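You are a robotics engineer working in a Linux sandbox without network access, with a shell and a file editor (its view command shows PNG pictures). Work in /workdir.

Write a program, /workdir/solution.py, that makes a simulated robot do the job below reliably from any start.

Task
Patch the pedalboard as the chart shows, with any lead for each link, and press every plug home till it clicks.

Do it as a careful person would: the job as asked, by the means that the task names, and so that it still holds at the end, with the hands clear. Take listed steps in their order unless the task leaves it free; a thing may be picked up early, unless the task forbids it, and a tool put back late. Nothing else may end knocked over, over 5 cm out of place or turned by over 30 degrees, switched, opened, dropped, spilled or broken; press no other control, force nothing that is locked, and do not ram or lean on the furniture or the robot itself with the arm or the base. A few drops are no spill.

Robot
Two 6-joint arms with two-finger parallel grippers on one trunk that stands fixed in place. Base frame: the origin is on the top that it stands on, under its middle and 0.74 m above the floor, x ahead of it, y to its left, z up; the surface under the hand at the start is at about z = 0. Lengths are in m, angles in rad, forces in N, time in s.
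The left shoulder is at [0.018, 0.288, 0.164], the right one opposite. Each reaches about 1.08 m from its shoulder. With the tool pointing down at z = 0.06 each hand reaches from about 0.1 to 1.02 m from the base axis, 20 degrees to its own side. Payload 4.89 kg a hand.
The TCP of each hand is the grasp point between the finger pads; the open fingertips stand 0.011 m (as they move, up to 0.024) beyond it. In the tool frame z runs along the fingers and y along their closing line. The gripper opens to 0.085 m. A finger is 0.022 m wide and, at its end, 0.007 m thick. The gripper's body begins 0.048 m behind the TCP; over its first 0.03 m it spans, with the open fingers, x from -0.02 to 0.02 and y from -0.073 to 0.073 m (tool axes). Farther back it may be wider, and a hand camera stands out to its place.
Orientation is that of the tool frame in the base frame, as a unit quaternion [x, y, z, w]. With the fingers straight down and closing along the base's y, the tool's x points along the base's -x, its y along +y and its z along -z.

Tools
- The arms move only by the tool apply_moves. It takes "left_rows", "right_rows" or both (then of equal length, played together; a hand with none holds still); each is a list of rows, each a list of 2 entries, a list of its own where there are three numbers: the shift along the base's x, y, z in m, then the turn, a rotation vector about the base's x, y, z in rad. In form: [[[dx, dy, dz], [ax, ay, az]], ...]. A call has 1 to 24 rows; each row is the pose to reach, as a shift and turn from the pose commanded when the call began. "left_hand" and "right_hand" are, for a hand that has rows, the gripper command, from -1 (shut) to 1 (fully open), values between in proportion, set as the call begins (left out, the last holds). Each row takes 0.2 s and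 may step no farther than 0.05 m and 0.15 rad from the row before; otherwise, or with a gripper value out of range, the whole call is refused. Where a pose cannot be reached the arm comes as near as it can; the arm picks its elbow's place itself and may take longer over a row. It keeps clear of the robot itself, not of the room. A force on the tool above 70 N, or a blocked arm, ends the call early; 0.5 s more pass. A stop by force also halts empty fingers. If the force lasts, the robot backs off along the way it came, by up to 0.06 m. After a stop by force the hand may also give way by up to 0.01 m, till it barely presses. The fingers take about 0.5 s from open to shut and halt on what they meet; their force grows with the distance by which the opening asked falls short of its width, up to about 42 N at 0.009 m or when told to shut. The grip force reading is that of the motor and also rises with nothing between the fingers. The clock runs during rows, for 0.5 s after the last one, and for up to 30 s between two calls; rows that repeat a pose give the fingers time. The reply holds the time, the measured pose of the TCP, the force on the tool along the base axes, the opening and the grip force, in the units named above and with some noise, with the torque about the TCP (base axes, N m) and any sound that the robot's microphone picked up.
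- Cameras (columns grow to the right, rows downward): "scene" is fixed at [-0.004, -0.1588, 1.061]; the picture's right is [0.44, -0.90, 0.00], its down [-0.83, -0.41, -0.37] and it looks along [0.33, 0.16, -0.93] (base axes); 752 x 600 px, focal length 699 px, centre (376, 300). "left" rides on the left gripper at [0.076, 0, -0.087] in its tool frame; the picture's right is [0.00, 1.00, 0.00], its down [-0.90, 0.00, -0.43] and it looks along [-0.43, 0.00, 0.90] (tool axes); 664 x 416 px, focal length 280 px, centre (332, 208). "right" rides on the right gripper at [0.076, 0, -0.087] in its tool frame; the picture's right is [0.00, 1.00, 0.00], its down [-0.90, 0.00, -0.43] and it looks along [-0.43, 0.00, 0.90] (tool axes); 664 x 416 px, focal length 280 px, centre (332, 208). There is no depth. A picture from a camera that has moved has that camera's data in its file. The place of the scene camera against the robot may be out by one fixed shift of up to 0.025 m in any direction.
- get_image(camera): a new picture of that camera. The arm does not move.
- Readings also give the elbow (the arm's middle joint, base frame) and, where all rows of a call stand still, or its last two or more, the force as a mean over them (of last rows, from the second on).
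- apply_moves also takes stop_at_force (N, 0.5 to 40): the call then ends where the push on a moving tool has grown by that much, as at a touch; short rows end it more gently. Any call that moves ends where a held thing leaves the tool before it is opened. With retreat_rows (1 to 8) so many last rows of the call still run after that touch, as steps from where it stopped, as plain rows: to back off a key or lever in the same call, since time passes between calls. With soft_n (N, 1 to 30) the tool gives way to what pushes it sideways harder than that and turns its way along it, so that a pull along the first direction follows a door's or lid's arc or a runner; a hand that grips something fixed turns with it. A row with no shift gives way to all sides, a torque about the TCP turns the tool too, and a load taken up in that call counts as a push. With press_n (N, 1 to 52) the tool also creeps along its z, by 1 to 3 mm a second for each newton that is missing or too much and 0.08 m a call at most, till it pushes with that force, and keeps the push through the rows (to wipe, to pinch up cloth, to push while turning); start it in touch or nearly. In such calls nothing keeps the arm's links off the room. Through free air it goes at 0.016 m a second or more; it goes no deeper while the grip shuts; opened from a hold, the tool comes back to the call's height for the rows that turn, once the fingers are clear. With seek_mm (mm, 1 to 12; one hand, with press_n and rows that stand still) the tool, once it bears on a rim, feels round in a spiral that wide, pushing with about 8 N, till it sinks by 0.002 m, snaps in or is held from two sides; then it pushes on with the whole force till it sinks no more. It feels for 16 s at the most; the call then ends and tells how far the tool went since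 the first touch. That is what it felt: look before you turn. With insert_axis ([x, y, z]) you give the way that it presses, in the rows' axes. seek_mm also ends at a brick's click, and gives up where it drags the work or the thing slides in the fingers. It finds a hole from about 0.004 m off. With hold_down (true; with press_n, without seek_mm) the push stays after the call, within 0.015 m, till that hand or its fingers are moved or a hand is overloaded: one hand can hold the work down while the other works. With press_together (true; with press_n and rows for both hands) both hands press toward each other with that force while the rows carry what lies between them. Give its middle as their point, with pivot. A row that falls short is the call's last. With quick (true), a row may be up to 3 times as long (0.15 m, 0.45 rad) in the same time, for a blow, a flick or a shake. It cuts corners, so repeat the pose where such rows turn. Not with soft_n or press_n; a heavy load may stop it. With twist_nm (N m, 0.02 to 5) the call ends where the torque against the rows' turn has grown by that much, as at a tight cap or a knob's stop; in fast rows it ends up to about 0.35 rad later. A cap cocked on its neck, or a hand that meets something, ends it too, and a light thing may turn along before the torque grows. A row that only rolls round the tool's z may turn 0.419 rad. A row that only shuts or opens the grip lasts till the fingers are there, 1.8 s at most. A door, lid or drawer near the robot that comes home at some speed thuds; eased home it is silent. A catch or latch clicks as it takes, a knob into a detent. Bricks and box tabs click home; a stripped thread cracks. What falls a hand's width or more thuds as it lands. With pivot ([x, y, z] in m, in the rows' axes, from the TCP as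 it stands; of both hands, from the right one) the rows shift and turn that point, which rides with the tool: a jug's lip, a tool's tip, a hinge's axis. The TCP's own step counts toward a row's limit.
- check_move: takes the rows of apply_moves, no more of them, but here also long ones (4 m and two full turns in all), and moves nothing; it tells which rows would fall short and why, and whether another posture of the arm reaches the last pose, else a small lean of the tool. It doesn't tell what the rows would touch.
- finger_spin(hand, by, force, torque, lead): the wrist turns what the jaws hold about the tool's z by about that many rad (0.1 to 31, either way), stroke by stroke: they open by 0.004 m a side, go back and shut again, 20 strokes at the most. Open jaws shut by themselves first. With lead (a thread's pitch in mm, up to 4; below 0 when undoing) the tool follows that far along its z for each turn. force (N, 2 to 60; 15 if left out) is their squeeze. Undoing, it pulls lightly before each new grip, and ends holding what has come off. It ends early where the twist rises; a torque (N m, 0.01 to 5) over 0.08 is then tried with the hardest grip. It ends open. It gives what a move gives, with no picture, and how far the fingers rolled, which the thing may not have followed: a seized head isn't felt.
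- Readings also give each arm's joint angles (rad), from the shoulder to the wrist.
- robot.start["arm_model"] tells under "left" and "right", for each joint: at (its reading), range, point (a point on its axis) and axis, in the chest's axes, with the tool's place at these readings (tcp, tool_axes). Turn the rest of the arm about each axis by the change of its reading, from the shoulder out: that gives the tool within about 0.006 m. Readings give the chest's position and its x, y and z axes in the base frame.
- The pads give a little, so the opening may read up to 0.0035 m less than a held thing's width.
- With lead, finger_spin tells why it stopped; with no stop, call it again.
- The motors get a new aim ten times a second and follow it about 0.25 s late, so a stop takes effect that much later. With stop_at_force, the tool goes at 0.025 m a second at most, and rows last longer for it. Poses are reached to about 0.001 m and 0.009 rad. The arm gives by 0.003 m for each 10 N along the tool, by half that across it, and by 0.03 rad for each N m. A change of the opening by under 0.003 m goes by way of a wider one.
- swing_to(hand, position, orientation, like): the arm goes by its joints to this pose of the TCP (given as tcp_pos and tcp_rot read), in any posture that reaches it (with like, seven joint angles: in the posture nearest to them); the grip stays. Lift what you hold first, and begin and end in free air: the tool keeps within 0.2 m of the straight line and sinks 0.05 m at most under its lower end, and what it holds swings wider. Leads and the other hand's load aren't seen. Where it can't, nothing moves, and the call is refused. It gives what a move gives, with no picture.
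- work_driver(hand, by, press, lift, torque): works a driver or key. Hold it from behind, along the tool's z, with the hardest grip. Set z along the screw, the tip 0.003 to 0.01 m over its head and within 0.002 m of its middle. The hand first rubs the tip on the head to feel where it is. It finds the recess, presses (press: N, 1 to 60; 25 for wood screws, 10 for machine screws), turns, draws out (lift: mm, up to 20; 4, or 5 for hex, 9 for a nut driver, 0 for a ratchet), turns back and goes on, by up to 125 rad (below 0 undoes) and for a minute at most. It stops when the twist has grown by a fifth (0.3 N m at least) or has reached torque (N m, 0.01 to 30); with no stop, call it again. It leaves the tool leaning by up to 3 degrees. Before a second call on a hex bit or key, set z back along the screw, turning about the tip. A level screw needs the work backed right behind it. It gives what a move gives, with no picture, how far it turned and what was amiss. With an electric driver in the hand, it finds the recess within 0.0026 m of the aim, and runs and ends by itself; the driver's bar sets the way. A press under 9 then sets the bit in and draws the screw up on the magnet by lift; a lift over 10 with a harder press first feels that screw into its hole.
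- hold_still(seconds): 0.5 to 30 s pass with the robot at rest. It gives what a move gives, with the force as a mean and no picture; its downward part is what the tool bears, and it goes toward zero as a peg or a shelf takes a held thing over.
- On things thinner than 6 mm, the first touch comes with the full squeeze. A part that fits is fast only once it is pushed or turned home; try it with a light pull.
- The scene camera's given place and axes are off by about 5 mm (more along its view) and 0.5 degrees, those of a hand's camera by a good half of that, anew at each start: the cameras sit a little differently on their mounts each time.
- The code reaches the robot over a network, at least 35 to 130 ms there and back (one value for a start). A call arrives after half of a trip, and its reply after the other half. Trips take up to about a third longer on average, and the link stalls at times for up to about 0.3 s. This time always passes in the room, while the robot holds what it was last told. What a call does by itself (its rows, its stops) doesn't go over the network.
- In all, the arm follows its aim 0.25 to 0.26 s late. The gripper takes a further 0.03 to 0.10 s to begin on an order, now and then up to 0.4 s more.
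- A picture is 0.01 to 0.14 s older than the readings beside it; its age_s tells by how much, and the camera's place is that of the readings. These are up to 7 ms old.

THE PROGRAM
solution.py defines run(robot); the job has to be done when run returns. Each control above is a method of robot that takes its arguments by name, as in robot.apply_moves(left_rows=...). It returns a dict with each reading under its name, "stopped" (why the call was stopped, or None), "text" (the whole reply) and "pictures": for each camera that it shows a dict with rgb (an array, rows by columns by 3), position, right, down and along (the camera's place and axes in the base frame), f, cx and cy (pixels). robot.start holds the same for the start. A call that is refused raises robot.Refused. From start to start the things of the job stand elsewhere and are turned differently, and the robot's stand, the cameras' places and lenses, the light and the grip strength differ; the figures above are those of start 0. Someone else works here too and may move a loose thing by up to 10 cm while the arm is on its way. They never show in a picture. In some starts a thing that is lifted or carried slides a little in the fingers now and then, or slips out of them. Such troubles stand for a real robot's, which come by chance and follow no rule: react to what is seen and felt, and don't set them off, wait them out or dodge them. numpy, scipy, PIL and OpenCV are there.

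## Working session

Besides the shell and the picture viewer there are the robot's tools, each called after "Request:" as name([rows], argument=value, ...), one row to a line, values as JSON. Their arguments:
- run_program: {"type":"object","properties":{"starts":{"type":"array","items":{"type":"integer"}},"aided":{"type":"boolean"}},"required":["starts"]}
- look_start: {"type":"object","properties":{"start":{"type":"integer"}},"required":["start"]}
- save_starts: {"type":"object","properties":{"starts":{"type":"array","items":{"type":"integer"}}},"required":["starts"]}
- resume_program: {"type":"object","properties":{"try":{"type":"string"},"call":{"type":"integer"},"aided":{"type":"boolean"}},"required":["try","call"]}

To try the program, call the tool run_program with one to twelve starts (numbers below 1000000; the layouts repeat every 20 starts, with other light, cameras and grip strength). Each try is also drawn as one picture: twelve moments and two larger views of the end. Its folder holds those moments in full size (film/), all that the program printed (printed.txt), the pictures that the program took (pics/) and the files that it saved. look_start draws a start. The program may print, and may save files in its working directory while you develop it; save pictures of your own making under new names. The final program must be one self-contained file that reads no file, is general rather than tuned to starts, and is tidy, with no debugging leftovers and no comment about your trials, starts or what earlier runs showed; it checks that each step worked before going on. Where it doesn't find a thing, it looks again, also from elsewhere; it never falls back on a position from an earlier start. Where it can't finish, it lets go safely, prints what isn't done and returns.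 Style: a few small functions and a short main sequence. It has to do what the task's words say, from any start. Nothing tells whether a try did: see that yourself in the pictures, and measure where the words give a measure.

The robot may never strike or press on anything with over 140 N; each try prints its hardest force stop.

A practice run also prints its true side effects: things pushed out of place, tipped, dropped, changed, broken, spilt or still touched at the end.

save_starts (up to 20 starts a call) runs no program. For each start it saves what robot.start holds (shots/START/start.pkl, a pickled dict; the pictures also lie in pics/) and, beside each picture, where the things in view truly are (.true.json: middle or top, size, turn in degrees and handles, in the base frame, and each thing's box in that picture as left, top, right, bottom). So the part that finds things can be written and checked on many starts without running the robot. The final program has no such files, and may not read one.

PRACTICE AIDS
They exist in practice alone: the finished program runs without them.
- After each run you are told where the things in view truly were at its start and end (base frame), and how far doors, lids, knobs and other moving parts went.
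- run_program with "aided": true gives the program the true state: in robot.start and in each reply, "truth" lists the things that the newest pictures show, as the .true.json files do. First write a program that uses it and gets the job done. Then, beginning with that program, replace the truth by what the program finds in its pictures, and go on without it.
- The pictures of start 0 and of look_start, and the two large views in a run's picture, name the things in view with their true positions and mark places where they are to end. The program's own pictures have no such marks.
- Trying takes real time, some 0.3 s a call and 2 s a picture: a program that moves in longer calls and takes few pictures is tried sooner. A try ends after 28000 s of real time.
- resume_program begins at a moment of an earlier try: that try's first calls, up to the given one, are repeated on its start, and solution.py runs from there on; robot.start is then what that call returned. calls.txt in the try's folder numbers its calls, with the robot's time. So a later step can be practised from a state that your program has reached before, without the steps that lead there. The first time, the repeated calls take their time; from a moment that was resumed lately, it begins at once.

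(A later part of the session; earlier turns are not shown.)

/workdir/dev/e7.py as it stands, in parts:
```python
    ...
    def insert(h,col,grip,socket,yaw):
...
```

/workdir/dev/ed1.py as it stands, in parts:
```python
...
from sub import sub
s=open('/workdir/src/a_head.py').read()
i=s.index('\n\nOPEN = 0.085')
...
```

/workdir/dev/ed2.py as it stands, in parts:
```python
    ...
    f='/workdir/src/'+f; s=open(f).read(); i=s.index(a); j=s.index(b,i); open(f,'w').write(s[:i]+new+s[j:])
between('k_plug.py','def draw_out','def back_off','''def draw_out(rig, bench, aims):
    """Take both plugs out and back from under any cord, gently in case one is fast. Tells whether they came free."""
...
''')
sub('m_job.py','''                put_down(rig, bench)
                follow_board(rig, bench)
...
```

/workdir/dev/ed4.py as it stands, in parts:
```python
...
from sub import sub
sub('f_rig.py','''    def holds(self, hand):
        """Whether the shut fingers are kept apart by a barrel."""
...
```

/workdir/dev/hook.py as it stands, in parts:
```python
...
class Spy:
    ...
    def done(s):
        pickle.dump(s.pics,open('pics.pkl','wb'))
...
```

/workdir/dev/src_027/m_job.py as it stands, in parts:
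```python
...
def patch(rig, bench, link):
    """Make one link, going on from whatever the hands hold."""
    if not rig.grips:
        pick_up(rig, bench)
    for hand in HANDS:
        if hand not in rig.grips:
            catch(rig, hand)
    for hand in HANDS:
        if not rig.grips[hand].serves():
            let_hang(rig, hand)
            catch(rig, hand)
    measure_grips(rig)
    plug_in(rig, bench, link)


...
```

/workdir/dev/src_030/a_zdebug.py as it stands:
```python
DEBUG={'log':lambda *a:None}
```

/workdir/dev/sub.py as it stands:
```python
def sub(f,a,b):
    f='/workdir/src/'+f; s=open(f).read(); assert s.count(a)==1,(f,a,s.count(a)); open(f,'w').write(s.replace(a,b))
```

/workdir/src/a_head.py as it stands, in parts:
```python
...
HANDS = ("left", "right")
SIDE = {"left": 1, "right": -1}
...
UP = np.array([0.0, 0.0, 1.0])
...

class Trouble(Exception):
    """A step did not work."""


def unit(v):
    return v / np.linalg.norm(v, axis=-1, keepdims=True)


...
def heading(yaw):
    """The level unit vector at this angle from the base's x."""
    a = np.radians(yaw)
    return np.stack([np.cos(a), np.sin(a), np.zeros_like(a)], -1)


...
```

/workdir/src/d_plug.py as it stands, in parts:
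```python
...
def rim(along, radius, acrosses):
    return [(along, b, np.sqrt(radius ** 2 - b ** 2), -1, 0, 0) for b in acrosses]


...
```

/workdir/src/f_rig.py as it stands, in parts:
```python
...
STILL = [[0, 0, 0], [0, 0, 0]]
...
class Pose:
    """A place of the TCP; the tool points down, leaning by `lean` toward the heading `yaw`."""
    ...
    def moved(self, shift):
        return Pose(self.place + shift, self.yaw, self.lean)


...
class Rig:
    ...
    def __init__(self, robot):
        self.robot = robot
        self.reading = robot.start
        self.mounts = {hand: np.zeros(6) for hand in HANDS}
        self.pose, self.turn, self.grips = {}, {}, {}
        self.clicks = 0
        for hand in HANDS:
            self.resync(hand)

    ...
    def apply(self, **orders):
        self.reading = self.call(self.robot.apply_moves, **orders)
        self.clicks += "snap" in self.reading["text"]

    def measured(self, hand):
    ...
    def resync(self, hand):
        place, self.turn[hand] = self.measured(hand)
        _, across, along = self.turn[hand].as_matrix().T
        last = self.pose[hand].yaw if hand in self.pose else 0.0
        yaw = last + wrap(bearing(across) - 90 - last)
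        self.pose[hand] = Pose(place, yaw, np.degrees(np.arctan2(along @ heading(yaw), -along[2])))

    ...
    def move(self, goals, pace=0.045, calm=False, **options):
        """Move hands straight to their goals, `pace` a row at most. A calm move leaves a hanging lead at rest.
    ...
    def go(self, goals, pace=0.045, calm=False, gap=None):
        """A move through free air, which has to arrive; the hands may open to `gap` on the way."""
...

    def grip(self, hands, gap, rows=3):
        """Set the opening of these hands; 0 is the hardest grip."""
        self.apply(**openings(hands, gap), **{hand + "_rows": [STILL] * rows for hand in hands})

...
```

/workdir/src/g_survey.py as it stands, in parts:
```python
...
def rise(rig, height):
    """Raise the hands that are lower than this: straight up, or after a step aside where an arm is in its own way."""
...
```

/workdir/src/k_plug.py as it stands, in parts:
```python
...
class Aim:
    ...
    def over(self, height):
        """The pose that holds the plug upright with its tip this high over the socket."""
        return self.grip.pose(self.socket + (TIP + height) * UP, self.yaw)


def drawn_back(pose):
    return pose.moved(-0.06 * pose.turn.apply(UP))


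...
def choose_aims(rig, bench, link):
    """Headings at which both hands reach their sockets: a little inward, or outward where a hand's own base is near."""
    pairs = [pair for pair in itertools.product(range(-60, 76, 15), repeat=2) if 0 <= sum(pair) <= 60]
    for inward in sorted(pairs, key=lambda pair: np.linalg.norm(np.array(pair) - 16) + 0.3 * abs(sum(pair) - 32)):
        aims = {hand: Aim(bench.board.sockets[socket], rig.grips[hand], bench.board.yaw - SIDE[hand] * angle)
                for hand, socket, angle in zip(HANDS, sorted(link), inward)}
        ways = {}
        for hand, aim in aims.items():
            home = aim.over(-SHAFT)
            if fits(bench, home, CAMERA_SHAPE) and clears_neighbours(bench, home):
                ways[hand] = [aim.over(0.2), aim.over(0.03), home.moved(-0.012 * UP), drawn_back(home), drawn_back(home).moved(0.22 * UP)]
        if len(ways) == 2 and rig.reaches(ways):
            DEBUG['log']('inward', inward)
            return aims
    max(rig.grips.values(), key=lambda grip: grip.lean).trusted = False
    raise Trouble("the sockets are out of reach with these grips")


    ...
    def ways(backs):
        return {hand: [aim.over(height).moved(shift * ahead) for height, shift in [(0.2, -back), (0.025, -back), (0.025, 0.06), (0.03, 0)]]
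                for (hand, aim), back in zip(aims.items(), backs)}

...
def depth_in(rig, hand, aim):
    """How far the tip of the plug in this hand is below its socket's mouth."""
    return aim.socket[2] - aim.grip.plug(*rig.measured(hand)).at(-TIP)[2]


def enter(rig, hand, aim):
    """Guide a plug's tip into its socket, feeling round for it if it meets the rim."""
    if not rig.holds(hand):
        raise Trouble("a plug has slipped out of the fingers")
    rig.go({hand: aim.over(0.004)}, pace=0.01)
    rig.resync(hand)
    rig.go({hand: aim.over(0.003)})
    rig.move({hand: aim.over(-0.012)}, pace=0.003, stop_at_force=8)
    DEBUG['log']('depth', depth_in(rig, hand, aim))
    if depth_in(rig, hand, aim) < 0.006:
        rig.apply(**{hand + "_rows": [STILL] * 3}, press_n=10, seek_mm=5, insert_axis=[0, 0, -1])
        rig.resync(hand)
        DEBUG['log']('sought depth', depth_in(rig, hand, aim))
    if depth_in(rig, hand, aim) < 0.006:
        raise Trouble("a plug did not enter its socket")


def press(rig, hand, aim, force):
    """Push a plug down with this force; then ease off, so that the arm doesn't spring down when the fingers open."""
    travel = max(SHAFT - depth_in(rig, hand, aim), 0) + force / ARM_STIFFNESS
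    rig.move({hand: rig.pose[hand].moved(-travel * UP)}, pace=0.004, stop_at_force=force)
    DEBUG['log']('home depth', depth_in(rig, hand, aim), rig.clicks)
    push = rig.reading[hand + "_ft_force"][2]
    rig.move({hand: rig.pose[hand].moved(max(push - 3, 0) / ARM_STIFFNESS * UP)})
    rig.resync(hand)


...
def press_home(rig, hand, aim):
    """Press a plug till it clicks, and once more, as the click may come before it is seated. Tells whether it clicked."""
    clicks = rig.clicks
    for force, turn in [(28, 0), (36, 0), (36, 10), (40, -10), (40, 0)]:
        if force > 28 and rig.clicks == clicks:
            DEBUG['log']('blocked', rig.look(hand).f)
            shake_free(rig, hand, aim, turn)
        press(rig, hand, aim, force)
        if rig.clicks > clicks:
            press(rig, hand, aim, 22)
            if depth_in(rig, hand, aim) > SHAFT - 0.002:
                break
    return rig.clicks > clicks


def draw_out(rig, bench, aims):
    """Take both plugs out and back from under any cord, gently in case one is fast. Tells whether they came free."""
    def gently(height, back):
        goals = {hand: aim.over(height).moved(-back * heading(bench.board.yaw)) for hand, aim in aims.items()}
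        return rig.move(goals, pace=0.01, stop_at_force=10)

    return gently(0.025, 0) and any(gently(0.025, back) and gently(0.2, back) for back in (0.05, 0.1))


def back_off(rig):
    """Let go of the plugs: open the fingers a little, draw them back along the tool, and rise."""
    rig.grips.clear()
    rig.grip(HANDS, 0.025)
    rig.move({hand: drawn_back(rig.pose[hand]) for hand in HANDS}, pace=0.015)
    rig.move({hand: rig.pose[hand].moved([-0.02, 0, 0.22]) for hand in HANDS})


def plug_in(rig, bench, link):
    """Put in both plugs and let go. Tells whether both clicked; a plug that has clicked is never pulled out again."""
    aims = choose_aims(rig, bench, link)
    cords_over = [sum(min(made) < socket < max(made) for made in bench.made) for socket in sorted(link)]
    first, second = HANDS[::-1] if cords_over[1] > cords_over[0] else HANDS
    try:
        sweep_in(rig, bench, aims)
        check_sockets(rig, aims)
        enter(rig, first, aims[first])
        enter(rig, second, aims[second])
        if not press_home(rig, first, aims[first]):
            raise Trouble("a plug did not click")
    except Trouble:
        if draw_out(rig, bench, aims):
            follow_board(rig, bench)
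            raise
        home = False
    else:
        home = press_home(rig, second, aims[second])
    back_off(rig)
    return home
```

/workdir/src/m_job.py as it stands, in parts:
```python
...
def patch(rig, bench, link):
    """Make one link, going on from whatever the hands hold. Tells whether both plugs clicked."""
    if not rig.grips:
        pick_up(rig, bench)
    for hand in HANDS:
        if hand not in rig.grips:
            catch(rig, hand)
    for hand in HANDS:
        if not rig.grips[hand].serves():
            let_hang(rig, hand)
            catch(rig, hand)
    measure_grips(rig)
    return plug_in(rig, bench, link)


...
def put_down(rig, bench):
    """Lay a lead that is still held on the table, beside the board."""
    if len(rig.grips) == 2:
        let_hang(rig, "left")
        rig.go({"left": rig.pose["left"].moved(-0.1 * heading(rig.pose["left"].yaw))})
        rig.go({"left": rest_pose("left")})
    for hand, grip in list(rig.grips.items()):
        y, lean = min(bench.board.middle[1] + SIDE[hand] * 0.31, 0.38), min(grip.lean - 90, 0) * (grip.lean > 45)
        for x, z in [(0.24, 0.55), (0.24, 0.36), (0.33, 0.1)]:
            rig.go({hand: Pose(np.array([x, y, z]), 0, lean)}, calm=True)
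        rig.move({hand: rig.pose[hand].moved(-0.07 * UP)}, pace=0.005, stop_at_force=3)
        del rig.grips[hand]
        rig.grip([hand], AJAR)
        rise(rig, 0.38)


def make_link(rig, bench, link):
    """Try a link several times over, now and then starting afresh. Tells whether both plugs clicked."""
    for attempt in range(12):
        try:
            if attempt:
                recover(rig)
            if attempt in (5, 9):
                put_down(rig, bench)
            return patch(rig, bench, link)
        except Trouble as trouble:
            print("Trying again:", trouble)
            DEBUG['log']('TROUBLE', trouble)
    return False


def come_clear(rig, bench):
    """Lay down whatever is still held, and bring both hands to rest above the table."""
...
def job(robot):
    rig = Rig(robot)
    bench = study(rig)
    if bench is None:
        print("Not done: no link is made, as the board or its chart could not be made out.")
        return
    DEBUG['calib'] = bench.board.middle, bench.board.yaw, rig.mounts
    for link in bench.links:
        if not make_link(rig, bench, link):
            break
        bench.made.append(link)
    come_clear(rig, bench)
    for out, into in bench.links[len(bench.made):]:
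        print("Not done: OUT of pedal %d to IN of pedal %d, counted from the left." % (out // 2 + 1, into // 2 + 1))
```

```bash
cd /workdir; cat src/i_pick.py src/j_hang.py
```

```text
# ---------------------------------------------------------------- lifting a lead off the table

CAMERA_SHAPE = grid([0.1], [-0.025, 0.025], [-0.075])
HAND_SHAPE = np.vstack([grid([-x, x], [-y, 0, y], [z]) for x, y, z in
                        [(0.011, 0.026, 0.02), (0.014, 0.042, -0.015), (0.02, 0.06, -0.048), (0.04, 0.065, -0.08)]] + [CAMERA_SHAPE])


def rest_pose(hand):
    return sided(hand, 0.36, 0.3, 0.45, -30, 0)


def swing(rig, hand, angles):
    """Turn an arm about its base through these angles, outward, to clear or cover the table beside that base."""
    for angle in angles:
        rig.go({hand: sided(hand, *(BASE + 0.4 * heading(angle))[:2], 0.5, angle)})


def swing_back(rig, hand):
    out = bearing(rig.pose[hand].place * [1, SIDE[hand], 1] - BASE)
    if out > 50:
        swing(rig, hand, [angle for angle in (100, 60, 15) if angle < out - 5])
        rig.go({hand: rest_pose(hand)})


def fits(bench, pose, shape=HAND_SHAPE):
    """Whether a half-open hand, or this part of it, has room there beside the board and the chart."""
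    points = pose.place + pose.turn.apply(shape)
    return np.all((bench.board.distance(points) > 0.003) | (points[:, 2] > 0.08)) and np.all(bench.before_chart(points) > 0.02)


def clears_shoulder(hand, grip, pose):
    """Whether a held plug's tip can rise from there past the base and the shoulder of its own arm."""
    mirror = np.array([1, SIDE[hand], 0])
    tip = grip.plug(pose.place, pose.turn).at(-TIP) * mirror - BASE
    wrist = (pose.place - 0.26 * pose.turn.apply(UP)) * mirror - BASE
    shoulder = SHOULDER * heading(bearing(wrist) - np.degrees(np.arccos(min(SHOULDER / np.linalg.norm(wrist), 1))))
    return min(np.linalg.norm(tip), unlike(tip, shoulder)) > 0.1


@dataclass
class Way:
    """The poses by which a hand comes down to a lying plug, and by which it lifts it."""
    grip: Grip
    down: list  # from high above to just over the plug
    grasp: Pose
    top: Pose
    aside: np.ndarray = None  # the shift, where the plug is only to be drawn away from a neighbour


def pick_way(rig, bench, hand, plug):
    """A way for this hand to take a lying plug and lift its lead, or None."""
    facing = bearing(plug.middle * [1, SIDE[hand], 1] - BASE) * SIDE[hand]
    yaw = facing + wrap(bearing(plug.axis) - facing)
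    for along, skew, lean in itertools.product((0, 0.009), (0, 15, -15), (-15, -30, 0, -40)):
        grip = table_grip(lean)
        grasp = grip.pose(plug.at(min(along, 0.012 + 0.0002 * lean)), yaw + skew, 90)  # leaning pads bear farther back
        outs = [grasp.moved(ahead * heading(grasp.yaw) + 0.045 * UP) for ahead in (0, 0.03, 0.06, 0.09)]
        out = next((pose for pose in outs if clears_shoulder(hand, grip, pose)), None)
        if out is None or not fits(bench, grasp) or not fits(bench, out):
            continue
        low, hover = grasp.moved(0.025 * UP), out.moved(0.075 * UP)
        near = [hover, out, low, grasp, grasp.moved(-0.006 * plug.axis)]
        if not rig.reaches({hand: [Pose(rig.pose[hand].place, grasp.yaw, lean), *near]}):
            continue
        for share, height in [(0.0, 0.58), (0.2, 0.58), (0.4, 0.58), (0.6, 0.58), (0.6, 0.5)]:
            top = blend(hover, hang_pose(hand, grip), share)
            top.place[2] = height
            above = Pose(np.r_[top.place[:2], 0.38], grasp.yaw, lean)
            if rig.reaches({hand: [above, *near, low, out, hover.moved(-0.012 * plug.axis), blend(hover, top, 0.5), top]}):
                return Way(grip, [above, hover, out, low], grasp, top)
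    return None


def choose_plug(rig, bench, plugs):
    """A hand, a plug and a way to it. An arm can't reach close to its base; there it makes room for the other."""
    rig.go({hand: rest_pose(hand) for hand in HANDS}, gap=AJAR)
    sides = {hand: [plug for plug in plugs if SIDE[hand] * plug.middle[1] > 0] for hand in HANDS}
    for plug in plugs:
        hand = "left" if plug.middle[1] > 0 else "right"
        way = pick_way(rig, bench, hand, plug)
        if way:
            return hand, plug, way
    for side in filter(sides.get, HANDS):
        hand = OTHER[side]
        swing(rig, side, (15, 60, 100, 140))
        rig.go({hand: sided(hand, 0.33, 0.0, 0.42)})
        for plug in sides[side]:
            way = pick_way(rig, bench, hand, plug)
            if way:
                return hand, plug, way
        rig.go({hand: rest_pose(hand)})
        swing_back(rig, side)
    return None


def way_between(rig, bench, hand, plug, other):
    """A way that sets a finger down midway between a plug and its close neighbour.

    Where the barrels leave no room for that, it leads to the plug's cord, by which the two are to be parted.
    """
    def off_other(point):
        return point - other.at((point - other.middle) @ other.axis)

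    away = unit(off_other(plug.middle))
    tight = off_other(plug.middle) @ away < 0.025
    place = plug.at(0.042 + max((other.middle - plug.middle) @ plug.axis, 0)) if tight else plug.middle
    way = pick_way(rig, bench, hand, Plug(place + max(0.021 - off_other(place) @ away / 2, 0) * away, plug.axis))
    return replace(way, aside=0.025 * away + 0.003 * UP) if way and tight else way


def approach(rig, bench, hand, plug, way):
    """Hover over a lying plug and look again, following it if it has been moved. Gives the way on from there."""
    for _ in range(3):
        for pose in way.down[:2]:
            rig.go({hand: pose})
        found = [seen for seen in lying_plugs(rig.look(hand), plug.middle, 0.15, 0.15) if seen.score > 0.42 and lies_free(bench, seen)]
        DEBUG['log']('hover', plug, found)
        if not found:
            break
        expected, plug = plug, min(found, key=lambda seen: unlike(seen.middle, plug.middle))
        shift = unlike(plug.at(-TIP), expected.at(-TIP)) + unlike(plug.middle, expected.middle)
        close = [seen for seen in found if 0.009 < unlike(seen.middle, plug.middle) < 0.036]
        new = way_between(rig, bench, hand, plug, close[0]) if close else pick_way(rig, bench, hand, plug)
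        way = new or (way if shift < 0.012 else None)
        if way is None:
            break
        if shift < 0.04:
            return way
    raise Trouble("the plug is not where it was seen, or not in reach")


def take_plug(rig, hand, way):
    """Grip a lying plug and lift its lead by it."""
    for pose in way.down[2:]:
        rig.go({hand: pose})
    rig.resync(hand)
    if rig.move({hand: way.grasp}, pace=0.005, stop_at_force=10) or rig.pose[hand].place[2] < way.grasp.place[2] + 0.003:
        rig.grip([hand], 0, 4)
        if way.aside is not None:
            rig.move({hand: way.grasp.moved(way.aside)}, pace=0.005, stop_at_force=8)
    if rig.holds(hand):
        rig.grips[hand] = way.grip
    else:
        rig.grip([hand], AJAR)
        rig.move({hand: rig.pose[hand].moved(0.025 * UP)})
    for pose in way.down[:0:-1]:
        rig.go({hand: pose})
    if hand not in rig.grips:
        raise Trouble("the fingers missed the plug" if way.aside is None else "two plugs had to be parted first")
    rig.go({hand: way.top}, calm=True)


def pick_up(rig, bench):
    for shift in ELSEWHERE:
        plugs = loose_plugs(rig, bench, shift)
        DEBUG['log']('loose', *['%s %d %.2f' % (p.middle[:2].round(3), bearing(p.axis), p.score) for p in plugs])
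        choice = choose_plug(rig, bench, plugs)
        if choice:
            hand, plug, way = choice
            bench.tried.append(plug.middle)
            return take_plug(rig, hand, approach(rig, bench, hand, plug, way))
    raise Trouble("no loose plug is in sight and in reach")


# ---------------------------------------------------------------- passing a lead from hand to hand

def facing_lead(hand, grip, back, height, tilt=0.0):
    """The pose that holds a plug `back` short of where leads hang, facing that place."""
    yaw = -SIDE[hand] * INWARD
    return grip.pose(HANG_AT - back * heading(yaw) + height * UP, yaw, tilt)


def hang_pose(hand, grip):
    """The pose from which the lead's other plug hangs at about HANG_AT."""
    tilt = np.clip(45, grip.lean + 5, grip.lean + 15)
    return facing_lead(hand, grip, 0.073, 0.265 + 0.0008 * tilt, tilt)


def forward_tilt(plug, yaw):
    """How far a plug's cord end is tipped toward this heading."""
    return np.degrees(np.arctan2(plug.axis @ heading(yaw), plug.axis[2]))


def find_hanging(rig, hand):
    """The hanging plug as it will come to rest: between its places in two pictures half a sway apart."""
    for back, height in [(0.08, 0.02), (0.1, 0.05), (0.07, 0.0)]:
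        rig.go({hand: facing_lead(hand, upright_grip(), back, height)}, gap=OPEN)
        views = [rig.look(hand)]
        time.sleep(0.5)
        views.append(rig.look(hand))
        plugs = [hanging_plug(view, HANG_AT, 0.065) for view in views]
        DEBUG['log']('far', *plugs)
        if all(plugs) and abs(plugs[0].middle[2] - plugs[1].middle[2]) < 0.02:
            return Plug((plugs[0].middle + plugs[1].middle) / 2, unit(plugs[0].axis + plugs[1].axis))
    raise Trouble("no plug hangs from the lead")


def close_in(rig, hand):
    """Bring the open fingers round the barrel of the plug that hangs between them. Gives the grip that this makes."""
    for _ in range(6):
        pose = rig.pose[hand]
        wanted = upright_grip().plug(pose.place, pose.turn).middle
        plug = hanging_plug(rig.look(hand), wanted, 0.04)
        if plug is None:
            raise Trouble("the hanging plug is not between the fingers")
        left, tilt = heading(pose.yaw + 90), forward_tilt(plug, pose.yaw)
        ahead, aside, up = np.array([heading(pose.yaw), left, UP]) @ (plug.middle - wanted)
        DEBUG['log']('lean %.1f %.1f %.1f' % (ahead * 1e3, aside * 1e3, up * 1e3), pose.lean, tilt, plug)
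        if -0.004 < ahead < 0.006 and abs(aside) < 0.022 and abs(up) < 0.004:
            return upright_grip(pose.lean + tilt)
        lean = pose.lean
        if ahead > 0.004:  # the cord leans on the gripper's body, and less so with more lean
            lean = min(lean + ahead / 0.00185, 42 - min(tilt, 0), 65)
        rig.go({hand: upright_grip(lean).pose(plug.middle - left * aside * (abs(aside) < 0.022), pose.yaw)}, pace=0.003)
        rig.wait(0.6)
    raise Trouble("the hanging plug does not come to rest in the fingers")


def catch(rig, hand):
    """Take the plug that hangs from the other hand. The hand goes a little past it, so that its body stills the cord."""
    holder = OTHER[hand]
    hang = hang_pose(holder, rig.grips[holder])
    if unlike(rig.pose[holder].place, hang.place) > 0.015:
        rig.go({holder: hang}, calm=True)
    swing_back(rig, hand)
    plug, yaw = find_hanging(rig, hand), -SIDE[hand] * INWARD
    aim = upright_grip(np.clip(CATCH_LEAN - 10 - forward_tilt(plug, yaw), CATCH_LEAN, 58))
    rig.go({hand: aim.pose(plug.middle - 0.04 * heading(yaw), yaw)})
    rig.go({hand: aim.pose(plug.middle + 0.01 * heading(yaw), yaw)}, pace=0.008)
    rig.wait(1.0)
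    grip = close_in(rig, hand)
    rig.grip([hand], 0, 4)
    if not rig.holds(hand):
        raise Trouble("the fingers missed the hanging plug")
    rig.grips[hand] = grip


def hold_level(rig):
    """Hold the two plugs side by side, with the cord slack between them."""
    rig.go({hand: facing_lead(hand, grip, 0.1, 0.16, grip.lean - 28) for hand, grip in rig.grips.items()})


def let_hang(rig, hand):
    """Lower this hand's plug till it hangs from the other hand, and let it go."""
    grip, holder = rig.grips[hand], OTHER[hand]
    hold_level(rig)
    rig.go({hand: facing_lead(hand, grip, 0.0, 0.01, min(15, grip.lean - 40)), holder: hang_pose(holder, rig.grips[holder])})
    del rig.grips[hand]
    rig.grip([hand], OPEN)


def showing_poses(hand, grip, height, yaw):
    """Poses in which the other hand's camera sees this hand's plug from the side, against the wall."""
    middle = np.array([0.38, SIDE[hand] * 0.02, height])
    sight = SIDE[hand] * (90 - yaw)
    camera = Pose(middle - 0.02 * UP - 0.19 * heading(sight), sight - SIDE[hand] * 28, 58)
    return {hand: grip.pose(middle, -SIDE[hand] * yaw), OTHER[hand]: camera.moved(-camera.turn.apply(CAMERA_AT))}


def measure_grips(rig):
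    """Measure how each hand holds its plug, with the other hand's camera and its own."""
    hold_level(rig)
    for height, yaw in [(0.48, 45), (0.53, 38)]:
        sights = {hand: [] for hand in HANDS}
        for hand in HANDS:
            watcher = OTHER[hand]
            rig.go(showing_poses(hand, rig.grips[hand], height, yaw))
            view = rig.look(watcher)
            sights[hand].insert(0, (view, *rig.measured(hand)))
            sights[watcher].append((view, *rig.measured(watcher)))
        grips = {hand: fit_grip(sights[hand]) for hand in HANDS}
        DEBUG['log']('grips', grips)
        if all(grips.values()):
            break
    for hand, grip in grips.items():
        rig.grips[hand] = grip or replace(rig.grips[hand], trusted=False)
    if not all(grip.serves() for grip in rig.grips.values()):
        raise Trouble("a plug sits badly in the fingers")
```

```bash
cd /workdir; grep -n "back_off" runs/033_start17/log.txt | cut -c1-250 | tail -9; grep -n "back_off" runs/027_start113/log.txt | cut -c1-250 | tail -6; cat runs/027_start113/printed.txt | head
```

```text
331:302 t365.6 r396 back_off apply_moves {'left_hand': -0.4117647058823529, 'right_hand': -0.4117647058823529, 'left_rows': 3, 'right_rows': 3}   | l [0.3996 0.12   0.0969] F[0.0, -0.1, -0.7] g0.0257 | r [ 0.3847 -0.0763  0.099 ] F[0.0, 0.5, 0.3] g0.
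332:303 t368.1 r397 back_off apply_moves {'left_rows': 5, 'right_rows': 5}   | l [0.3661 0.1306 0.1413] F[-0.3, -0.6, 0.0] g0.0257 | r [ 0.3522 -0.0841  0.1454] F[0.2, 0.2, 0.2] g0.0255
333:304 t369.9 r398 back_off apply_moves {'left_rows': 5, 'right_rows': 5}   | l [0.3466 0.1303 0.3609] F[-0.1, 0.6, -0.4] g0.0257 | r [ 0.3318 -0.0845  0.3661] F[0.3, 0.6, -0.8] g0.0255
465:407 t526.6 r625 back_off apply_moves {'left_hand': -0.4117647058823529, 'right_hand': -0.4117647058823529, 'left_rows': 3, 'right_rows': 3}   | l [0.4035 0.1627 0.0969] F[0.9, -0.8, -0.4] g0.0257 | r [ 0.4005 -0.0386  0.0983] F[-0.7, 1.9, 1.2] g0
466:408 t528.2 r627 back_off apply_moves {'left_rows': 5, 'right_rows': 5}   | l [0.368  0.175  0.1409] F[0.2, -0.4, -0.1] g0.0257 | r [ 0.379  -0.0441  0.1502] F[0.4, -0.5, 0.0] g0.0256
467:409 t530.0 r628 back_off apply_moves {'left_rows': 5, 'right_rows': 5}   | l [0.3475 0.1742 0.3613] F[0.3, 0.6, -0.4] g0.0257 | r [ 0.3581 -0.0448  0.3696] F[-0.1, 0.1, -0.1] g0.0256
627:539 t721.1 r905 back_off apply_moves {'left_hand': -0.4117647058823529, 'right_hand': -0.4117647058823529, 'left_rows': 3, 'right_rows': 3}   | l [0.4078 0.1958 0.0987] F[0.1, 0.2, 0.1] g0.0252 | r [0.3965 0.0043 0.0983] F[-0.5, 1.3, -0.3] g0.025
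628:540 t723.7 r910 back_off apply_moves {'left_rows': 5, 'right_rows': 5}   | l [0.387  0.2024 0.1499] F[0.2, 0.4, 0.0] g0.0255 | r [ 0.367  -0.0031  0.1438] F[3.8, 3.0, -4.5] g0.0250
629:541 t725.3 r915 back_off apply_moves {'left_rows': 5, 'right_rows': 5}   | l [0.3664 0.2022 0.3697] F[0.8, 0.8, -0.7] g0.0255 | r [ 0.346  -0.0039  0.3541] F[-2.8, 0.2, -31.7] g0.0248
233:198 t228.5 r407 back_off apply_moves {'left_hand': -0.4117647058823529, 'right_hand': -0.4117647058823529, 'left_rows': 3, 'right_rows': 3}   | l [0.3243 0.0814 0.0968] F[-0.5, -0.5, 0.4] g0.0250 | r [ 0.3138 -0.1174  0.1004] F[-2.9, 1.4, 2.5] g0
234:199 t230.2 r410 back_off apply_moves {'left_rows': 5, 'right_rows': 5}   | l [0.2915 0.09   0.1436] F[-1.4, -0.2, -0.3] g0.0250 | r [ 0.289  -0.1252  0.1499] F[0.2, 0.8, 0.6] g0.0256
322:271 t319.5 r565 back_off apply_moves {'left_hand': -0.4117647058823529, 'right_hand': -0.4117647058823529, 'left_rows': 3, 'right_rows': 3}   | l [0.3075 0.1196 0.0987] F[-0.4, 0.2, -0.1] g0.0255 | r [ 0.3176 -0.0727  0.0962] F[-0.3, 2.0, -0.2] g
323:272 t321.1 r567 back_off apply_moves {'left_rows': 5, 'right_rows': 5}   | l [0.2761 0.1285 0.1461] F[-0.1, 0.2, -0.1] g0.0255 | r [ 0.288  -0.0812  0.1443] F[0.2, 0.6, 0.8] g0.0250
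411:344 t411.7 r712 back_off apply_moves {'left_hand': -0.4117647058823529, 'right_hand': -0.4117647058823529, 'left_rows': 3, 'right_rows': 3}   | l [0.3256 0.1603 0.0978] F[0.5, -0.2, 0.2] g0.0249 | r [ 0.3154 -0.0398  0.1006] F[-0.5, -0.5, 1.3] g0
412:345 t413.3 r715 back_off apply_moves {'left_rows': 5, 'right_rows': 5}   | l [0.2915 0.1697 0.1472] F[-0.3, -0.7, -0.1] g0.0249 | r [ 0.2838 -0.0488  0.1465] F[0.1, 0.8, -0.2] g0.0256
trying again: the plug did not click home
trying again: the right hand fell short of its goal
trying again: a plug sits badly in the fingers
trying again: no loose plug is in sight and in reach
trying again: no loose plug is in sight and in reach
trying again: no loose plug is in sight and in reach
trying again: no loose plug is in sight and in reach
trying again: no loose plug is in sight and in reach
trying again: no loose plug is in sight and in reach
trying again: no loose plug is in sight and in reach
```

```bash
cd /workdir; for s in 3:249 4:454; do n=${s#*:}; f=runs/035_start${s%:*}/log.txt; awk -v n=$n '$1>=n-9 && $1<=n' $f | sed -E 's/the commanded pose (is now the measured one|now lies on the row.s line, as far along as the tool got)//g; s/the force on the tool//g; s/\["?stopped[^|]*//' | cut -c1-290; echo; done
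```

```text
240 t354.3 r596 enter apply_moves {'right_rows': 3, 'press_n': 10, 'seek_mm': 5, 'insert_axis': [0, 0, -1]} stopped in row 3 (right hand): it sank and bears again, or is held from two sides;  ['the right tool went since the first touch: [-0.0014, 0.0006, -0.0058]', 'stopped in row 3 (right
240 t354.3 r596 sought depth 0.023627976842600262
241 t355.5 r599 guarded apply_moves {'left_rows': 2, 'right_rows': 2, 'stop_at_force': 5} stopped in row 2 (right hand):  changed by as much as was asked;  | l [0.3298 0.0989 0.112 ] F[0.3, 0.5, -1.0] g0.0139 | r [ 0.3024 -0.1055  0.1038] F[-1.1, -0.3, 0.4] g0.0139
242 t356.9 r600 retreat apply_moves {'left_hand': -0.4117647058823529, 'right_hand': -0.4117647058823529, 'left_rows': 3, 'right_rows': 3}   | l [0.3298 0.0992 0.113 ] F[-0.2, -0.1, 0.2] g0.0249 | r [ 0.3021 -0.1046  0.1038] F[0.1, 0.3, 0.1] g0.0248
243 t360.0 r602 guarded apply_moves {'left_rows': 13, 'right_rows': 13, 'stop_at_force': 10}   | l [0.3004 0.1105 0.1645] F[0.0, -0.6, 0.4] g0.0249 | r [ 0.2637 -0.1087  0.1504] F[0.3, 0.0, 0.1] g0.0248
244 t362.8 r604 guarded apply_moves {'left_rows': 11, 'right_rows': 11, 'stop_at_force': 5}   | l [0.2967 0.1111 0.2152] F[1.3, 0.2, -0.1] g0.0249 | r [ 0.2573 -0.1096  0.199 ] F[0.2, -0.5, 0.5] g0.0248
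245 t365.6 r605 guarded apply_moves {'left_rows': 11, 'right_rows': 11, 'stop_at_force': 5}   | l [0.2919 0.1109 0.2623] F[-0.5, 0.0, 0.1] g0.0249 | r [ 0.2538 -0.1088  0.2499] F[0.8, 0.0, -0.1] g0.0248
246 t366.8 r606 plug_in apply_moves {'left_rows': 3, 'right_rows': 3}   | l [0.3003 0.1101 0.1657] F[-0.1, -0.3, 0.2] g0.0249 | r [ 0.2623 -0.111   0.1495] F[0.0, -1.3, 0.2] g0.0248
247 t369.9 r609 plug_in apply_moves {'left_rows': 13, 'right_rows': 13, 'stop_at_force': 12}   | l [0.3298 0.0992 0.1115] F[0.6, 0.3, 0.6] g0.0249 | r [ 0.3029 -0.1059  0.1034] F[0.5, -0.6, -0.2] g0.0248
248 t371.5 r611 plug_in apply_moves {'left_hand': -1.0, 'right_hand': -1.0, 'left_rows': 4, 'right_rows': 4}   | l [0.3298 0.0993 0.1115] F[-0.3, 1.1, 1.0] g0.0135 | r [ 0.3028 -0.1056  0.1023] F[-1.3, 0.1, -0.6] g0.0137
249 t372.7 r613 gently apply_moves {'left_rows': 6, 'right_rows': 6, 'stop_at_force': 10} stopped in row 2 (right hand):  changed by as much as was asked;  | l [0.3299 0.0992 0.1156] F[0.4, 0.4, 1.7] g0.0135 | r [ 0.303  -0.1052  0.1073] F[1.5, -0.2, 2.9] g0.0137

445 t671.3 r1073 enter apply_moves {'right_rows': 5, 'stop_at_force': 8}   | r [ 0.3893 -0.12    0.1196] F[0.1, -1.5, -0.9] g0.0137
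445 t671.3 r1073 depth 0.010061005447823186
446 t672.7 r1075 guarded apply_moves {'left_rows': 3, 'right_rows': 3, 'stop_at_force': 5} stopped in row 3 (right hand):  changed by as much as was asked;  | l [0.3784 0.0741 0.1075] F[1.6, -1.0, -2.3] g0.0134 | r [ 0.3894 -0.1202  0.1103] F[1.5, 1.7, -2.0] g0.0137
447 t674.1 r1076 retreat apply_moves {'left_hand': -0.4117647058823529, 'right_hand': -0.4117647058823529, 'left_rows': 3, 'right_rows': 3}   | l [0.3777 0.0739 0.1084] F[0.0, 0.1, 0.2] g0.0257 | r [ 0.3897 -0.1211  0.1112] F[-0.4, 0.4, 0.1] g0.0255
448 t677.3 r1078 guarded apply_moves {'left_rows': 13, 'right_rows': 13, 'stop_at_force': 10}   | l [0.3407 0.0825 0.1539] F[0.5, 0.0, 0.6] g0.0257 | r [ 0.359  -0.1305  0.1617] F[-1.1, -1.3, -0.4] g0.0255
449 t680.1 r1079 guarded apply_moves {'left_rows': 11, 'right_rows': 11, 'stop_at_force': 5}   | l [0.3356 0.0816 0.2041] F[1.0, -0.7, 0.2] g0.0257 | r [ 0.3537 -0.1315  0.2123] F[-0.2, 0.4, 0.1] g0.0255
450 t682.9 r1081 guarded apply_moves {'left_rows': 11, 'right_rows': 11, 'stop_at_force': 5}   | l [0.3306 0.0813 0.2538] F[0.1, -0.7, -0.1] g0.0257 | r [ 0.3494 -0.1304  0.2618] F[-0.8, -0.1, 0.7] g0.0255
451 t684.0 r1081 plug_in apply_moves {'left_rows': 3, 'right_rows': 3}   | l [0.3386 0.0818 0.1564] F[0.0, 0.7, 0.2] g0.0257 | r [ 0.3587 -0.1283  0.1638] F[-0.2, -0.4, 0.2] g0.0255
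452 t687.4 r1083 plug_in apply_moves {'left_rows': 14, 'right_rows': 14, 'stop_at_force': 12}   | l [0.3802 0.0732 0.1024] F[-0.1, 1.7, -0.6] g0.0251 | r [ 0.3889 -0.1242  0.1066] F[0.5, 0.4, 0.6] g0.0255
453 t689.0 r1086 plug_in apply_moves {'left_hand': -1.0, 'right_hand': -1.0, 'left_rows': 4, 'right_rows': 4}   | l [0.3803 0.0735 0.1026] F[0.3, 0.3, 0.3] g0.0138 | r [ 0.3882 -0.1221  0.1069] F[-3.2, 5.3, 2.8] g0.0140
454 t690.0 r1088 gently apply_moves {'left_rows': 5, 'right_rows': 5, 'stop_at_force': 10} stopped in row 1 (right hand):  changed by as much as was asked;  | l [0.3802 0.0736 0.1038] F[0.8, 0.0, 0.9] g0.0138 | r [ 0.388  -0.1218  0.1082] F[-2.2, 3.8, 2.9] g0.0140
```

```bash
cd /workdir; cp -r src dev/src_035; cat dev/sub.py; sed -n 1,12p dev/ed2.py; cat dev/hook.py; cat > dev/ed5.py <<'E'
import sys; sys.path.insert(0,'dev')
from sub import sub
sub('a_head.py','''class Trouble(Exception):
    """A step did not work."""
''','''class Trouble(Exception):
    """A step did not work."""


class Caught(Exception):
    """A cord holds a hand fast, so that moving on would drag the board."""
''')
sub('f_rig.py','''        self.clicks = 0
''','''        self.clicked = set()  # the hands whose plugs have been heard to click
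''')
sub('f_rig.py','''        self.clicks += "snap" in self.reading["text"]
''','''        if "snap" in self.reading["text"]:
            self.clicked.update(hand for hand in HANDS if hand + "_rows" in orders)
''')
sub('f_rig.py','''    def grip(self, hands, gap, rows=3):''','''    def feel(self, goals, force):
        """A slow move that stops at this much force. Tells whether it ran to its end."""
        return self.move(goals, pace=0.005, stop_at_force=force)

    def grip(self, hands, gap, rows=3):''')
sub('i_pick.py','rig.move({hand: way.grasp}, pace=0.005, stop_at_force=10)','rig.feel({hand: way.grasp}, 10)')
sub('i_pick.py','rig.move({hand: way.grasp.moved(way.aside)}, pace=0.005, stop_at_force=8)','rig.feel({hand: way.grasp.moved(way.aside)}, 8)')
sub('m_job.py','rig.move({hand: rig.pose[hand].moved(-0.07 * UP)}, pace=0.005, stop_at_force=3)','rig.feel({hand: rig.pose[hand].moved(-0.07 * UP)}, 3)')
sub('k_plug.py','''    for inward in sorted(pairs, key=lambda pair: np.linalg.norm(np.array(pair) - 16) + 0.3 * abs(sum(pair) - 32)):
''','''    pairs.sort(key=lambda pair: np.linalg.norm(np.array(pair) - 16) + 0.3 * abs(sum(pair) - 32))
    for margin, inward in itertools.product((0.015, 0.0), pairs):
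''')
sub('k_plug.py','''                ways[hand] = [aim.over(0.2), aim.over(0.03), home.moved(-0.012 * UP), drawn_back(home), drawn_back(home).moved(0.22 * UP)]
''','''                beyond = home.moved(-0.012 * UP - margin * heading(aim.yaw))
                ways[hand] = [aim.over(0.2), aim.over(0.03), beyond, drawn_back(home), drawn_back(home).moved(0.22 * UP)]
''')
sub('k_plug.py',"DEBUG['log']('inward', inward)","DEBUG['log']('inward', inward, margin)")
sub('k_plug.py','''    """Guide a plug's tip into its socket, feeling round for it if it meets the rim."""''','''    """Guide a plug's tip into its socket. A glancing touch passes with a second push; on the rim, it feels round for the hole."""''')
sub('k_plug.py','''    rig.move({hand: aim.over(-0.012)}, pace=0.003, stop_at_force=8)
    DEBUG['log']('depth', depth_in(rig, hand, aim))
    if depth_in(rig, hand, aim) < 0.006:
        rig.apply(**{hand + "_rows": [STILL] * 3}, press_n=10, seek_mm=5, insert_axis=[0, 0, -1])
        rig.resync(hand)
        DEBUG['log']('sought depth', depth_in(rig, hand, aim))
''','''    for _ in range(2):
        rig.move({hand: aim.over(-0.012)}, pace=0.003, stop_at_force=8)
        DEBUG['log']('depth', depth_in(rig, hand, aim))
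        if depth_in(rig, hand, aim) >= 0.006:
            return
    rig.apply(**{hand + "_rows": [STILL] * 3}, press_n=10, seek_mm=5, insert_axis=[0, 0, -1])
    rig.resync(hand)
    DEBUG['log']('sought depth', depth_in(rig, hand, aim))
''')
sub('k_plug.py',"depth_in(rig, hand, aim), rig.clicks)","depth_in(rig, hand, aim), hand in rig.clicked)")
sub('k_plug.py','''    clicks = rig.clicks
''','')
sub('k_plug.py','force > 28 and rig.clicks == clicks','force > 28 and hand not in rig.clicked')
sub('k_plug.py','        if rig.clicks > clicks:','        if hand in rig.clicked:')
sub('k_plug.py','    return rig.clicks > clicks','    return hand in rig.clicked')
s=open('src/k_plug.py').read()
a=s.index('def draw_out'); b=s.index('def plug_in')
s=s[:a]+'''def draw_out(rig, bench, aims):
    """Take both plugs out and back from under any cord, gently in case one is fast. Tells whether they came free."""
    def gently(height, back):
        goals = {hand: aim.over(height).moved(-back * heading(bench.board.yaw)) for hand, aim in aims.items()}
        return rig.move(goals, pace=0.01, stop_at_force=10)

    return any(gently(0.025, 0) for _ in range(4)) and any(gently(0.025, back) and gently(0.2, back) for back in (0.05, 0.1))


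def lift_off(rig, poses):
    """Go to these poses and rise above the cords, stopping if one has caught on a hand. Tells whether none had."""
    return rig.feel(poses, 10) and rig.feel({hand: pose.moved([-0.01, 0, 0.12]) for hand, pose in poses.items()}, 6)


def shed_cords(rig, low):
    """Lift the hands from these poses one by one, each turned now this way and now that till no cord holds it."""
    for turn, lean, back in [(0, None, 0), (0, 0, 0.02), (70, 0, 0), (-70, 0, 0), (0, -20, 0.07), (0, -20, -0.05), (140, 0, 0), (-140, 0, 0)]:
        for hand, pose in list(low.items()):
            turned = Pose(pose.place - back * heading(pose.yaw), pose.yaw + SIDE[hand] * turn, pose.lean if lean is None else lean)
            if lift_off(rig, {hand: turned}):
                rig.go({hand: pose.moved(0.22 * UP)})
                del low[hand]
            else:
                rig.feel({hand: turned}, 10) and rig.feel({hand: pose}, 10)
    if low:
        raise Caught("a cord holds the %s hand at the board" % " and the ".join(low))


def back_off(rig):
    """Let go of the plugs: open the fingers a little, draw them back along the tool, and rise."""
    rig.grips.clear()
    rig.grip(HANDS, 0.025)
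    low = {hand: drawn_back(rig.pose[hand]) for hand in HANDS}
    if lift_off(rig, low):
        rig.move({hand: pose.moved([-0.02, 0, 0.22]) for hand, pose in low.items()})
    else:
        shed_cords(rig, low)


'''+s[b:]
s=s.replace('''    aims = choose_aims(rig, bench, link)
    cords_over''','''    aims = choose_aims(rig, bench, link)
    rig.clicked.clear()
    cords_over''')
open('src/k_plug.py','w').write(s)
sub('m_job.py','''    for link in bench.links:
        if not make_link(rig, bench, link):
            break
        bench.made.append(link)
    come_clear(rig, bench)
''','''    try:
        for link in bench.links:
            if not make_link(rig, bench, link):
                break
            bench.made.append(link)
        come_clear(rig, bench)
    except Caught as caught:
        print("Not done: the hands are not clear, as %s." % caught)
''')
E
python dev/ed5.py; grep -n "clicks" src/*.py dev/fault*.py | head
```

```text
def sub(f,a,b):
    f='/workdir/src/'+f; s=open(f).read(); assert s.count(a)==1,(f,a,s.count(a)); open(f,'w').write(s.replace(a,b))
import sys; sys.path.insert(0,'/workdir/dev')
from sub import sub
def between(f,a,b,new):
    f='/workdir/src/'+f; s=open(f).read(); i=s.index(a); j=s.index(b,i); open(f,'w').write(s[:i]+new+s[j:])
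between('k_plug.py','def draw_out','def back_off','''def draw_out(rig, bench, aims):
    """Take both plugs out and back from under any cord, gently in case one is fast. Tells whether they came free."""
    def gently(height, back):
        goals = {hand: aim.over(height).moved(-back * heading(bench.board.yaw)) for hand, aim in aims.items()}
        return rig.move(goals, pace=0.01, stop_at_force=10)

    return gently(0.025, 0) and any(gently(0.025, back) and gently(0.2, back) for back in (0.05, 0.1))

# ---- dev hooks
import pickle, time, json, sys
np.set_printoptions(precision=4, suppress=True, linewidth=170)
class Spy:
    def __init__(s, robot):
        s.r=robot; s.start=robot.start; s.Refused=robot.Refused; s.n=0; s.f=open('log.txt','w'); s.truth=robot.start.get('truth'); s.pics=[]; s.t=0; s.t0=time.time(); s.last=robot.start
    def __getattr__(s,name):
        fn=getattr(s.r,name)
        def call(**k):
            r=fn(**k); s.n+=1; s.t=r.get('time',s.t)
            if 'truth' in r: s.truth=r['truth']
            if 'left_tcp_pos' in r: s.last=r
            if name=='get_image':
                s.pics.append(dict(n=s.n,cam=k['camera'],tag=(who(),k['camera'],None),truth=r.get('truth'),read={a:b for a,b in s.last.items() if a.startswith(('left_','right_'))}))
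                s.log('pic',k['camera'],who())
            else:
                extra=[l for l in r['text'].split('\n') if not l.startswith(('left_','right_','chest','time','head pan','left joints','right joints','stops so far','hardest press'))]
                hs=[h for h in HANDS if h+'_rows' in k]
                s.log(who(),name,{a:(len(b) if a.endswith('rows') else b) for a,b in k.items()},r.get('stopped') or '',extra or '',
                      *[ '| %s %s F%s g%.4f'%(h[0],np.array(r[h+'_tcp_pos']),r[h+'_ft_force'],r[h+'_finger_gap']) for h in hs if h+'_tcp_pos' in r])
            return r
        return call
    def log(s,*a):
        print(s.n,'t%.1f'%s.t,'r%d'%(time.time()-s.t0),*a,file=s.f,flush=True)
    def done(s):
        pickle.dump(s.pics,open('pics.pkl','wb'))
def who():
    f=sys._getframe(2)
    while f.f_code.co_name in ('call','call','apply','move','go','grip','wait','look','look_from','reaches','<listcomp>','<dictcomp>'): f=f.f_back
    return f.f_code.co_name
src/k_plug.py:114:    """Press a plug till it clicks, and once more, as the click may come before it is seated. Tells whether it clicked."""
```

```bash
cd /workdir; sed -i "s/'call','call','apply'/'call','feel','apply'/" dev/hook.py; cat > dev/ed6.py <<'E'
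import sys; sys.path.insert(0,'dev')
from sub import sub
sub('k_plug.py','''                rig.go({hand: pose.moved(0.22 * UP)})
''','''                rig.move({hand: pose.moved([-0.02, 0, 0.22])})
''')
sub('k_plug.py','''                rig.feel({hand: turned}, 10) and rig.feel({hand: pose}, 10)
''','''                rig.feel({hand: pose}, 10)
''')
sub('k_plug.py','''    """Put in both plugs and let go. Tells whether both clicked; a plug that has clicked is never pulled out again."""''','''    """Put in both plugs and let go; the link is made once both have clicked. A plug that has clicked is never pulled out again."""''')
sub('k_plug.py','''        home = False
    else:
        home = press_home(rig, second, aims[second])
    back_off(rig)
    return home
''','''    else:
        if press_home(rig, second, aims[second]):
            bench.made.append(link)
    back_off(rig)
''')
sub('m_job.py','''    """Make one link, going on from whatever the hands hold. Tells whether both plugs clicked."""''','''    """Make one link, going on from whatever the hands hold."""''')
sub('m_job.py','''    return plug_in(rig, bench, link)''','''    plug_in(rig, bench, link)''')
sub('m_job.py','''    """Try a link several times over, now and then starting afresh. Tells whether both plugs clicked."""''','''    """Try a link several times over, now and then starting afresh."""''')
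sub('m_job.py','''            DEBUG['log']('TROUBLE', trouble)
    return False
''','''            DEBUG['log']('TROUBLE', trouble)
''')
sub('m_job.py','''            if not make_link(rig, bench, link):
                break
            bench.made.append(link)
''','''            make_link(rig, bench, link)
            if link not in bench.made:
                break
''')
E
python dev/ed6.py; sed -n '/^def draw_out/,$p' src/k_plug.py; grep -n "def read_chart" -A42 src/c_board.py | tail -25
cat > dev/shedtest.py <<'E'
real_lift=lift_off
def lift_off(rig,poses):
    """pretend that a cord holds one hand for a number of tries"""
    if len(poses)==2:
        DEBUG['k']=DEBUG.get('k',0)+1; DEBUG['left']=[1,3,5,7,2][DEBUG['k']-1]; DEBUG['who']=HANDS[DEBUG['k']%2]
    if len(poses)==2 or (DEBUG['who'] in poses and DEBUG['left']>0):
        if len(poses)==1: DEBUG['left']-=1
        ok=rig.feel(poses,10) and rig.feel({h:p.moved([0,0,0.03]) for h,p in poses.items()},6)
        if not ok: print('real stop',rig.robot.n,poses.keys())
        return False
    ok=real_lift(rig,poses)
    if not ok: print('real stop',rig.robot.n,poses.keys())
    return ok
def run(robot):
    robot=Spy(robot); DEBUG['log']=robot.log
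    try: job(robot)
    finally:
        robot.done(); pickle.dump(DEBUG.get('calib'),open('calib.pkl','wb'))
E
sh dev/mk.sh dev/shedtest.py
```

```text
def draw_out(rig, bench, aims):
    """Take both plugs out and back from under any cord, gently in case one is fast. Tells whether they came free."""
    def gently(height, back):
        goals = {hand: aim.over(height).moved(-back * heading(bench.board.yaw)) for hand, aim in aims.items()}
        return rig.move(goals, pace=0.01, stop_at_force=10)

    return any(gently(0.025, 0) for _ in range(4)) and any(gently(0.025, back) and gently(0.2, back) for back in (0.05, 0.1))


def lift_off(rig, poses):
    """Go to these poses and rise above the cords, stopping if one has caught on a hand. Tells whether none had."""
    return rig.feel(poses, 10) and rig.feel({hand: pose.moved([-0.01, 0, 0.12]) for hand, pose in poses.items()}, 6)


def shed_cords(rig, low):
    """Lift the hands from these poses one by one, each turned now this way and now that till no cord holds it."""
    for turn, lean, back in [(0, None, 0), (0, 0, 0.02), (70, 0, 0), (-70, 0, 0), (0, -20, 0.07), (0, -20, -0.05), (140, 0, 0), (-140, 0, 0)]:
        for hand, pose in list(low.items()):
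            turned = Pose(pose.place - back * heading(pose.yaw), pose.yaw + SIDE[hand] * turn, pose.lean if lean is None else lean)
            if lift_off(rig, {hand: turned}):
                rig.move({hand: pose.moved([-0.02, 0, 0.22])})
                del low[hand]
            else:
                rig.feel({hand: pose}, 10)
    if low:
        raise Caught("a cord holds the %s hand at the board" % " and the ".join(low))


def back_off(rig):
    """Let go of the plugs: open the fingers a little, draw them back along the tool, and rise."""
    rig.grips.clear()
    rig.grip(HANDS, 0.025)
    low = {hand: drawn_back(rig.pose[hand]) for hand in HANDS}
    if lift_off(rig, low):
        rig.move({hand: pose.moved([-0.02, 0, 0.22]) for hand, pose in low.items()})
    else:
        shed_cords(rig, low)


def plug_in(rig, bench, link):
    """Put in both plugs and let go; the link is made once both have clicked. A plug that has clicked is never pulled out again."""
    aims = choose_aims(rig, bench, link)
    rig.clicked.clear()
    cords_over = [sum(min(made) < socket < max(made) for made in bench.made) for socket in sorted(link)]
    first, second = HANDS[::-1] if cords_over[1] > cords_over[0] else HANDS
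    try:
        sweep_in(rig, bench, aims)
        check_sockets(rig, aims)
        enter(rig, first, aims[first])
        enter(rig, second, aims[second])
        if not press_home(rig, first, aims[first]):
            raise Trouble("a plug did not click")
    except Trouble:
        if draw_out(rig, bench, aims):
            follow_board(rig, bench)
            raise
    else:
        if press_home(rig, second, aims[second]):
            bench.made.append(link)
    back_off(rig)


124:def read_chart(views, pedals):
125-    """The chart's place and its links as (OUT socket, IN socket), by the labels' colours."""
126-    places = grid(np.arange(0.3, 0.7, 0.008), span(0.3, 0.02), span(20, 5))
127-    readings = []
128-    for view in views:
129-        scores = np.concatenate([chart_score(view, part) for part in np.array_split(places, 8)])
130-        tops = [climb(lambda p: chart_score(view, p), place, [0.004, 0.008, 2]) for place in best(places, scores, 8)]
131-        place, score = max(tops, key=lambda top: top[1])
132-        DEBUG.setdefault('chart', []).append((place, score))
133-        if score > 0.25:
134-            readings.append((score, place, label_colours(view, place)))
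135-    if not readings:
136-        raise Trouble("the chart is not in sight")
137-    labels = np.ma.median(np.ma.masked_invalid([colours for _, _, colours in readings]), 0).filled(np.nan)
138-    columns = []
139-    for column in (labels[0::2], labels[1::2]):
140-        misfits = unlike((column - column.mean(0))[:, None], pedals)
141-        if np.isnan(misfits).any() or len(set(misfits.argmin(1))) < PEDALS:
142-            raise Trouble("the chart's labels don't match the pedals")
143-        DEBUG.setdefault('margin', []).append((np.sort(misfits, 1)[:, 0].max(), np.diff(np.sort(misfits, 1)[:, :2]).min()))
144-        columns.append(misfits.argmin(1))
145-    return max(readings, key=lambda r: r[0])[1], [(2 * out, 2 * into + 1) for out, into in zip(*columns)]
146-
147-
```

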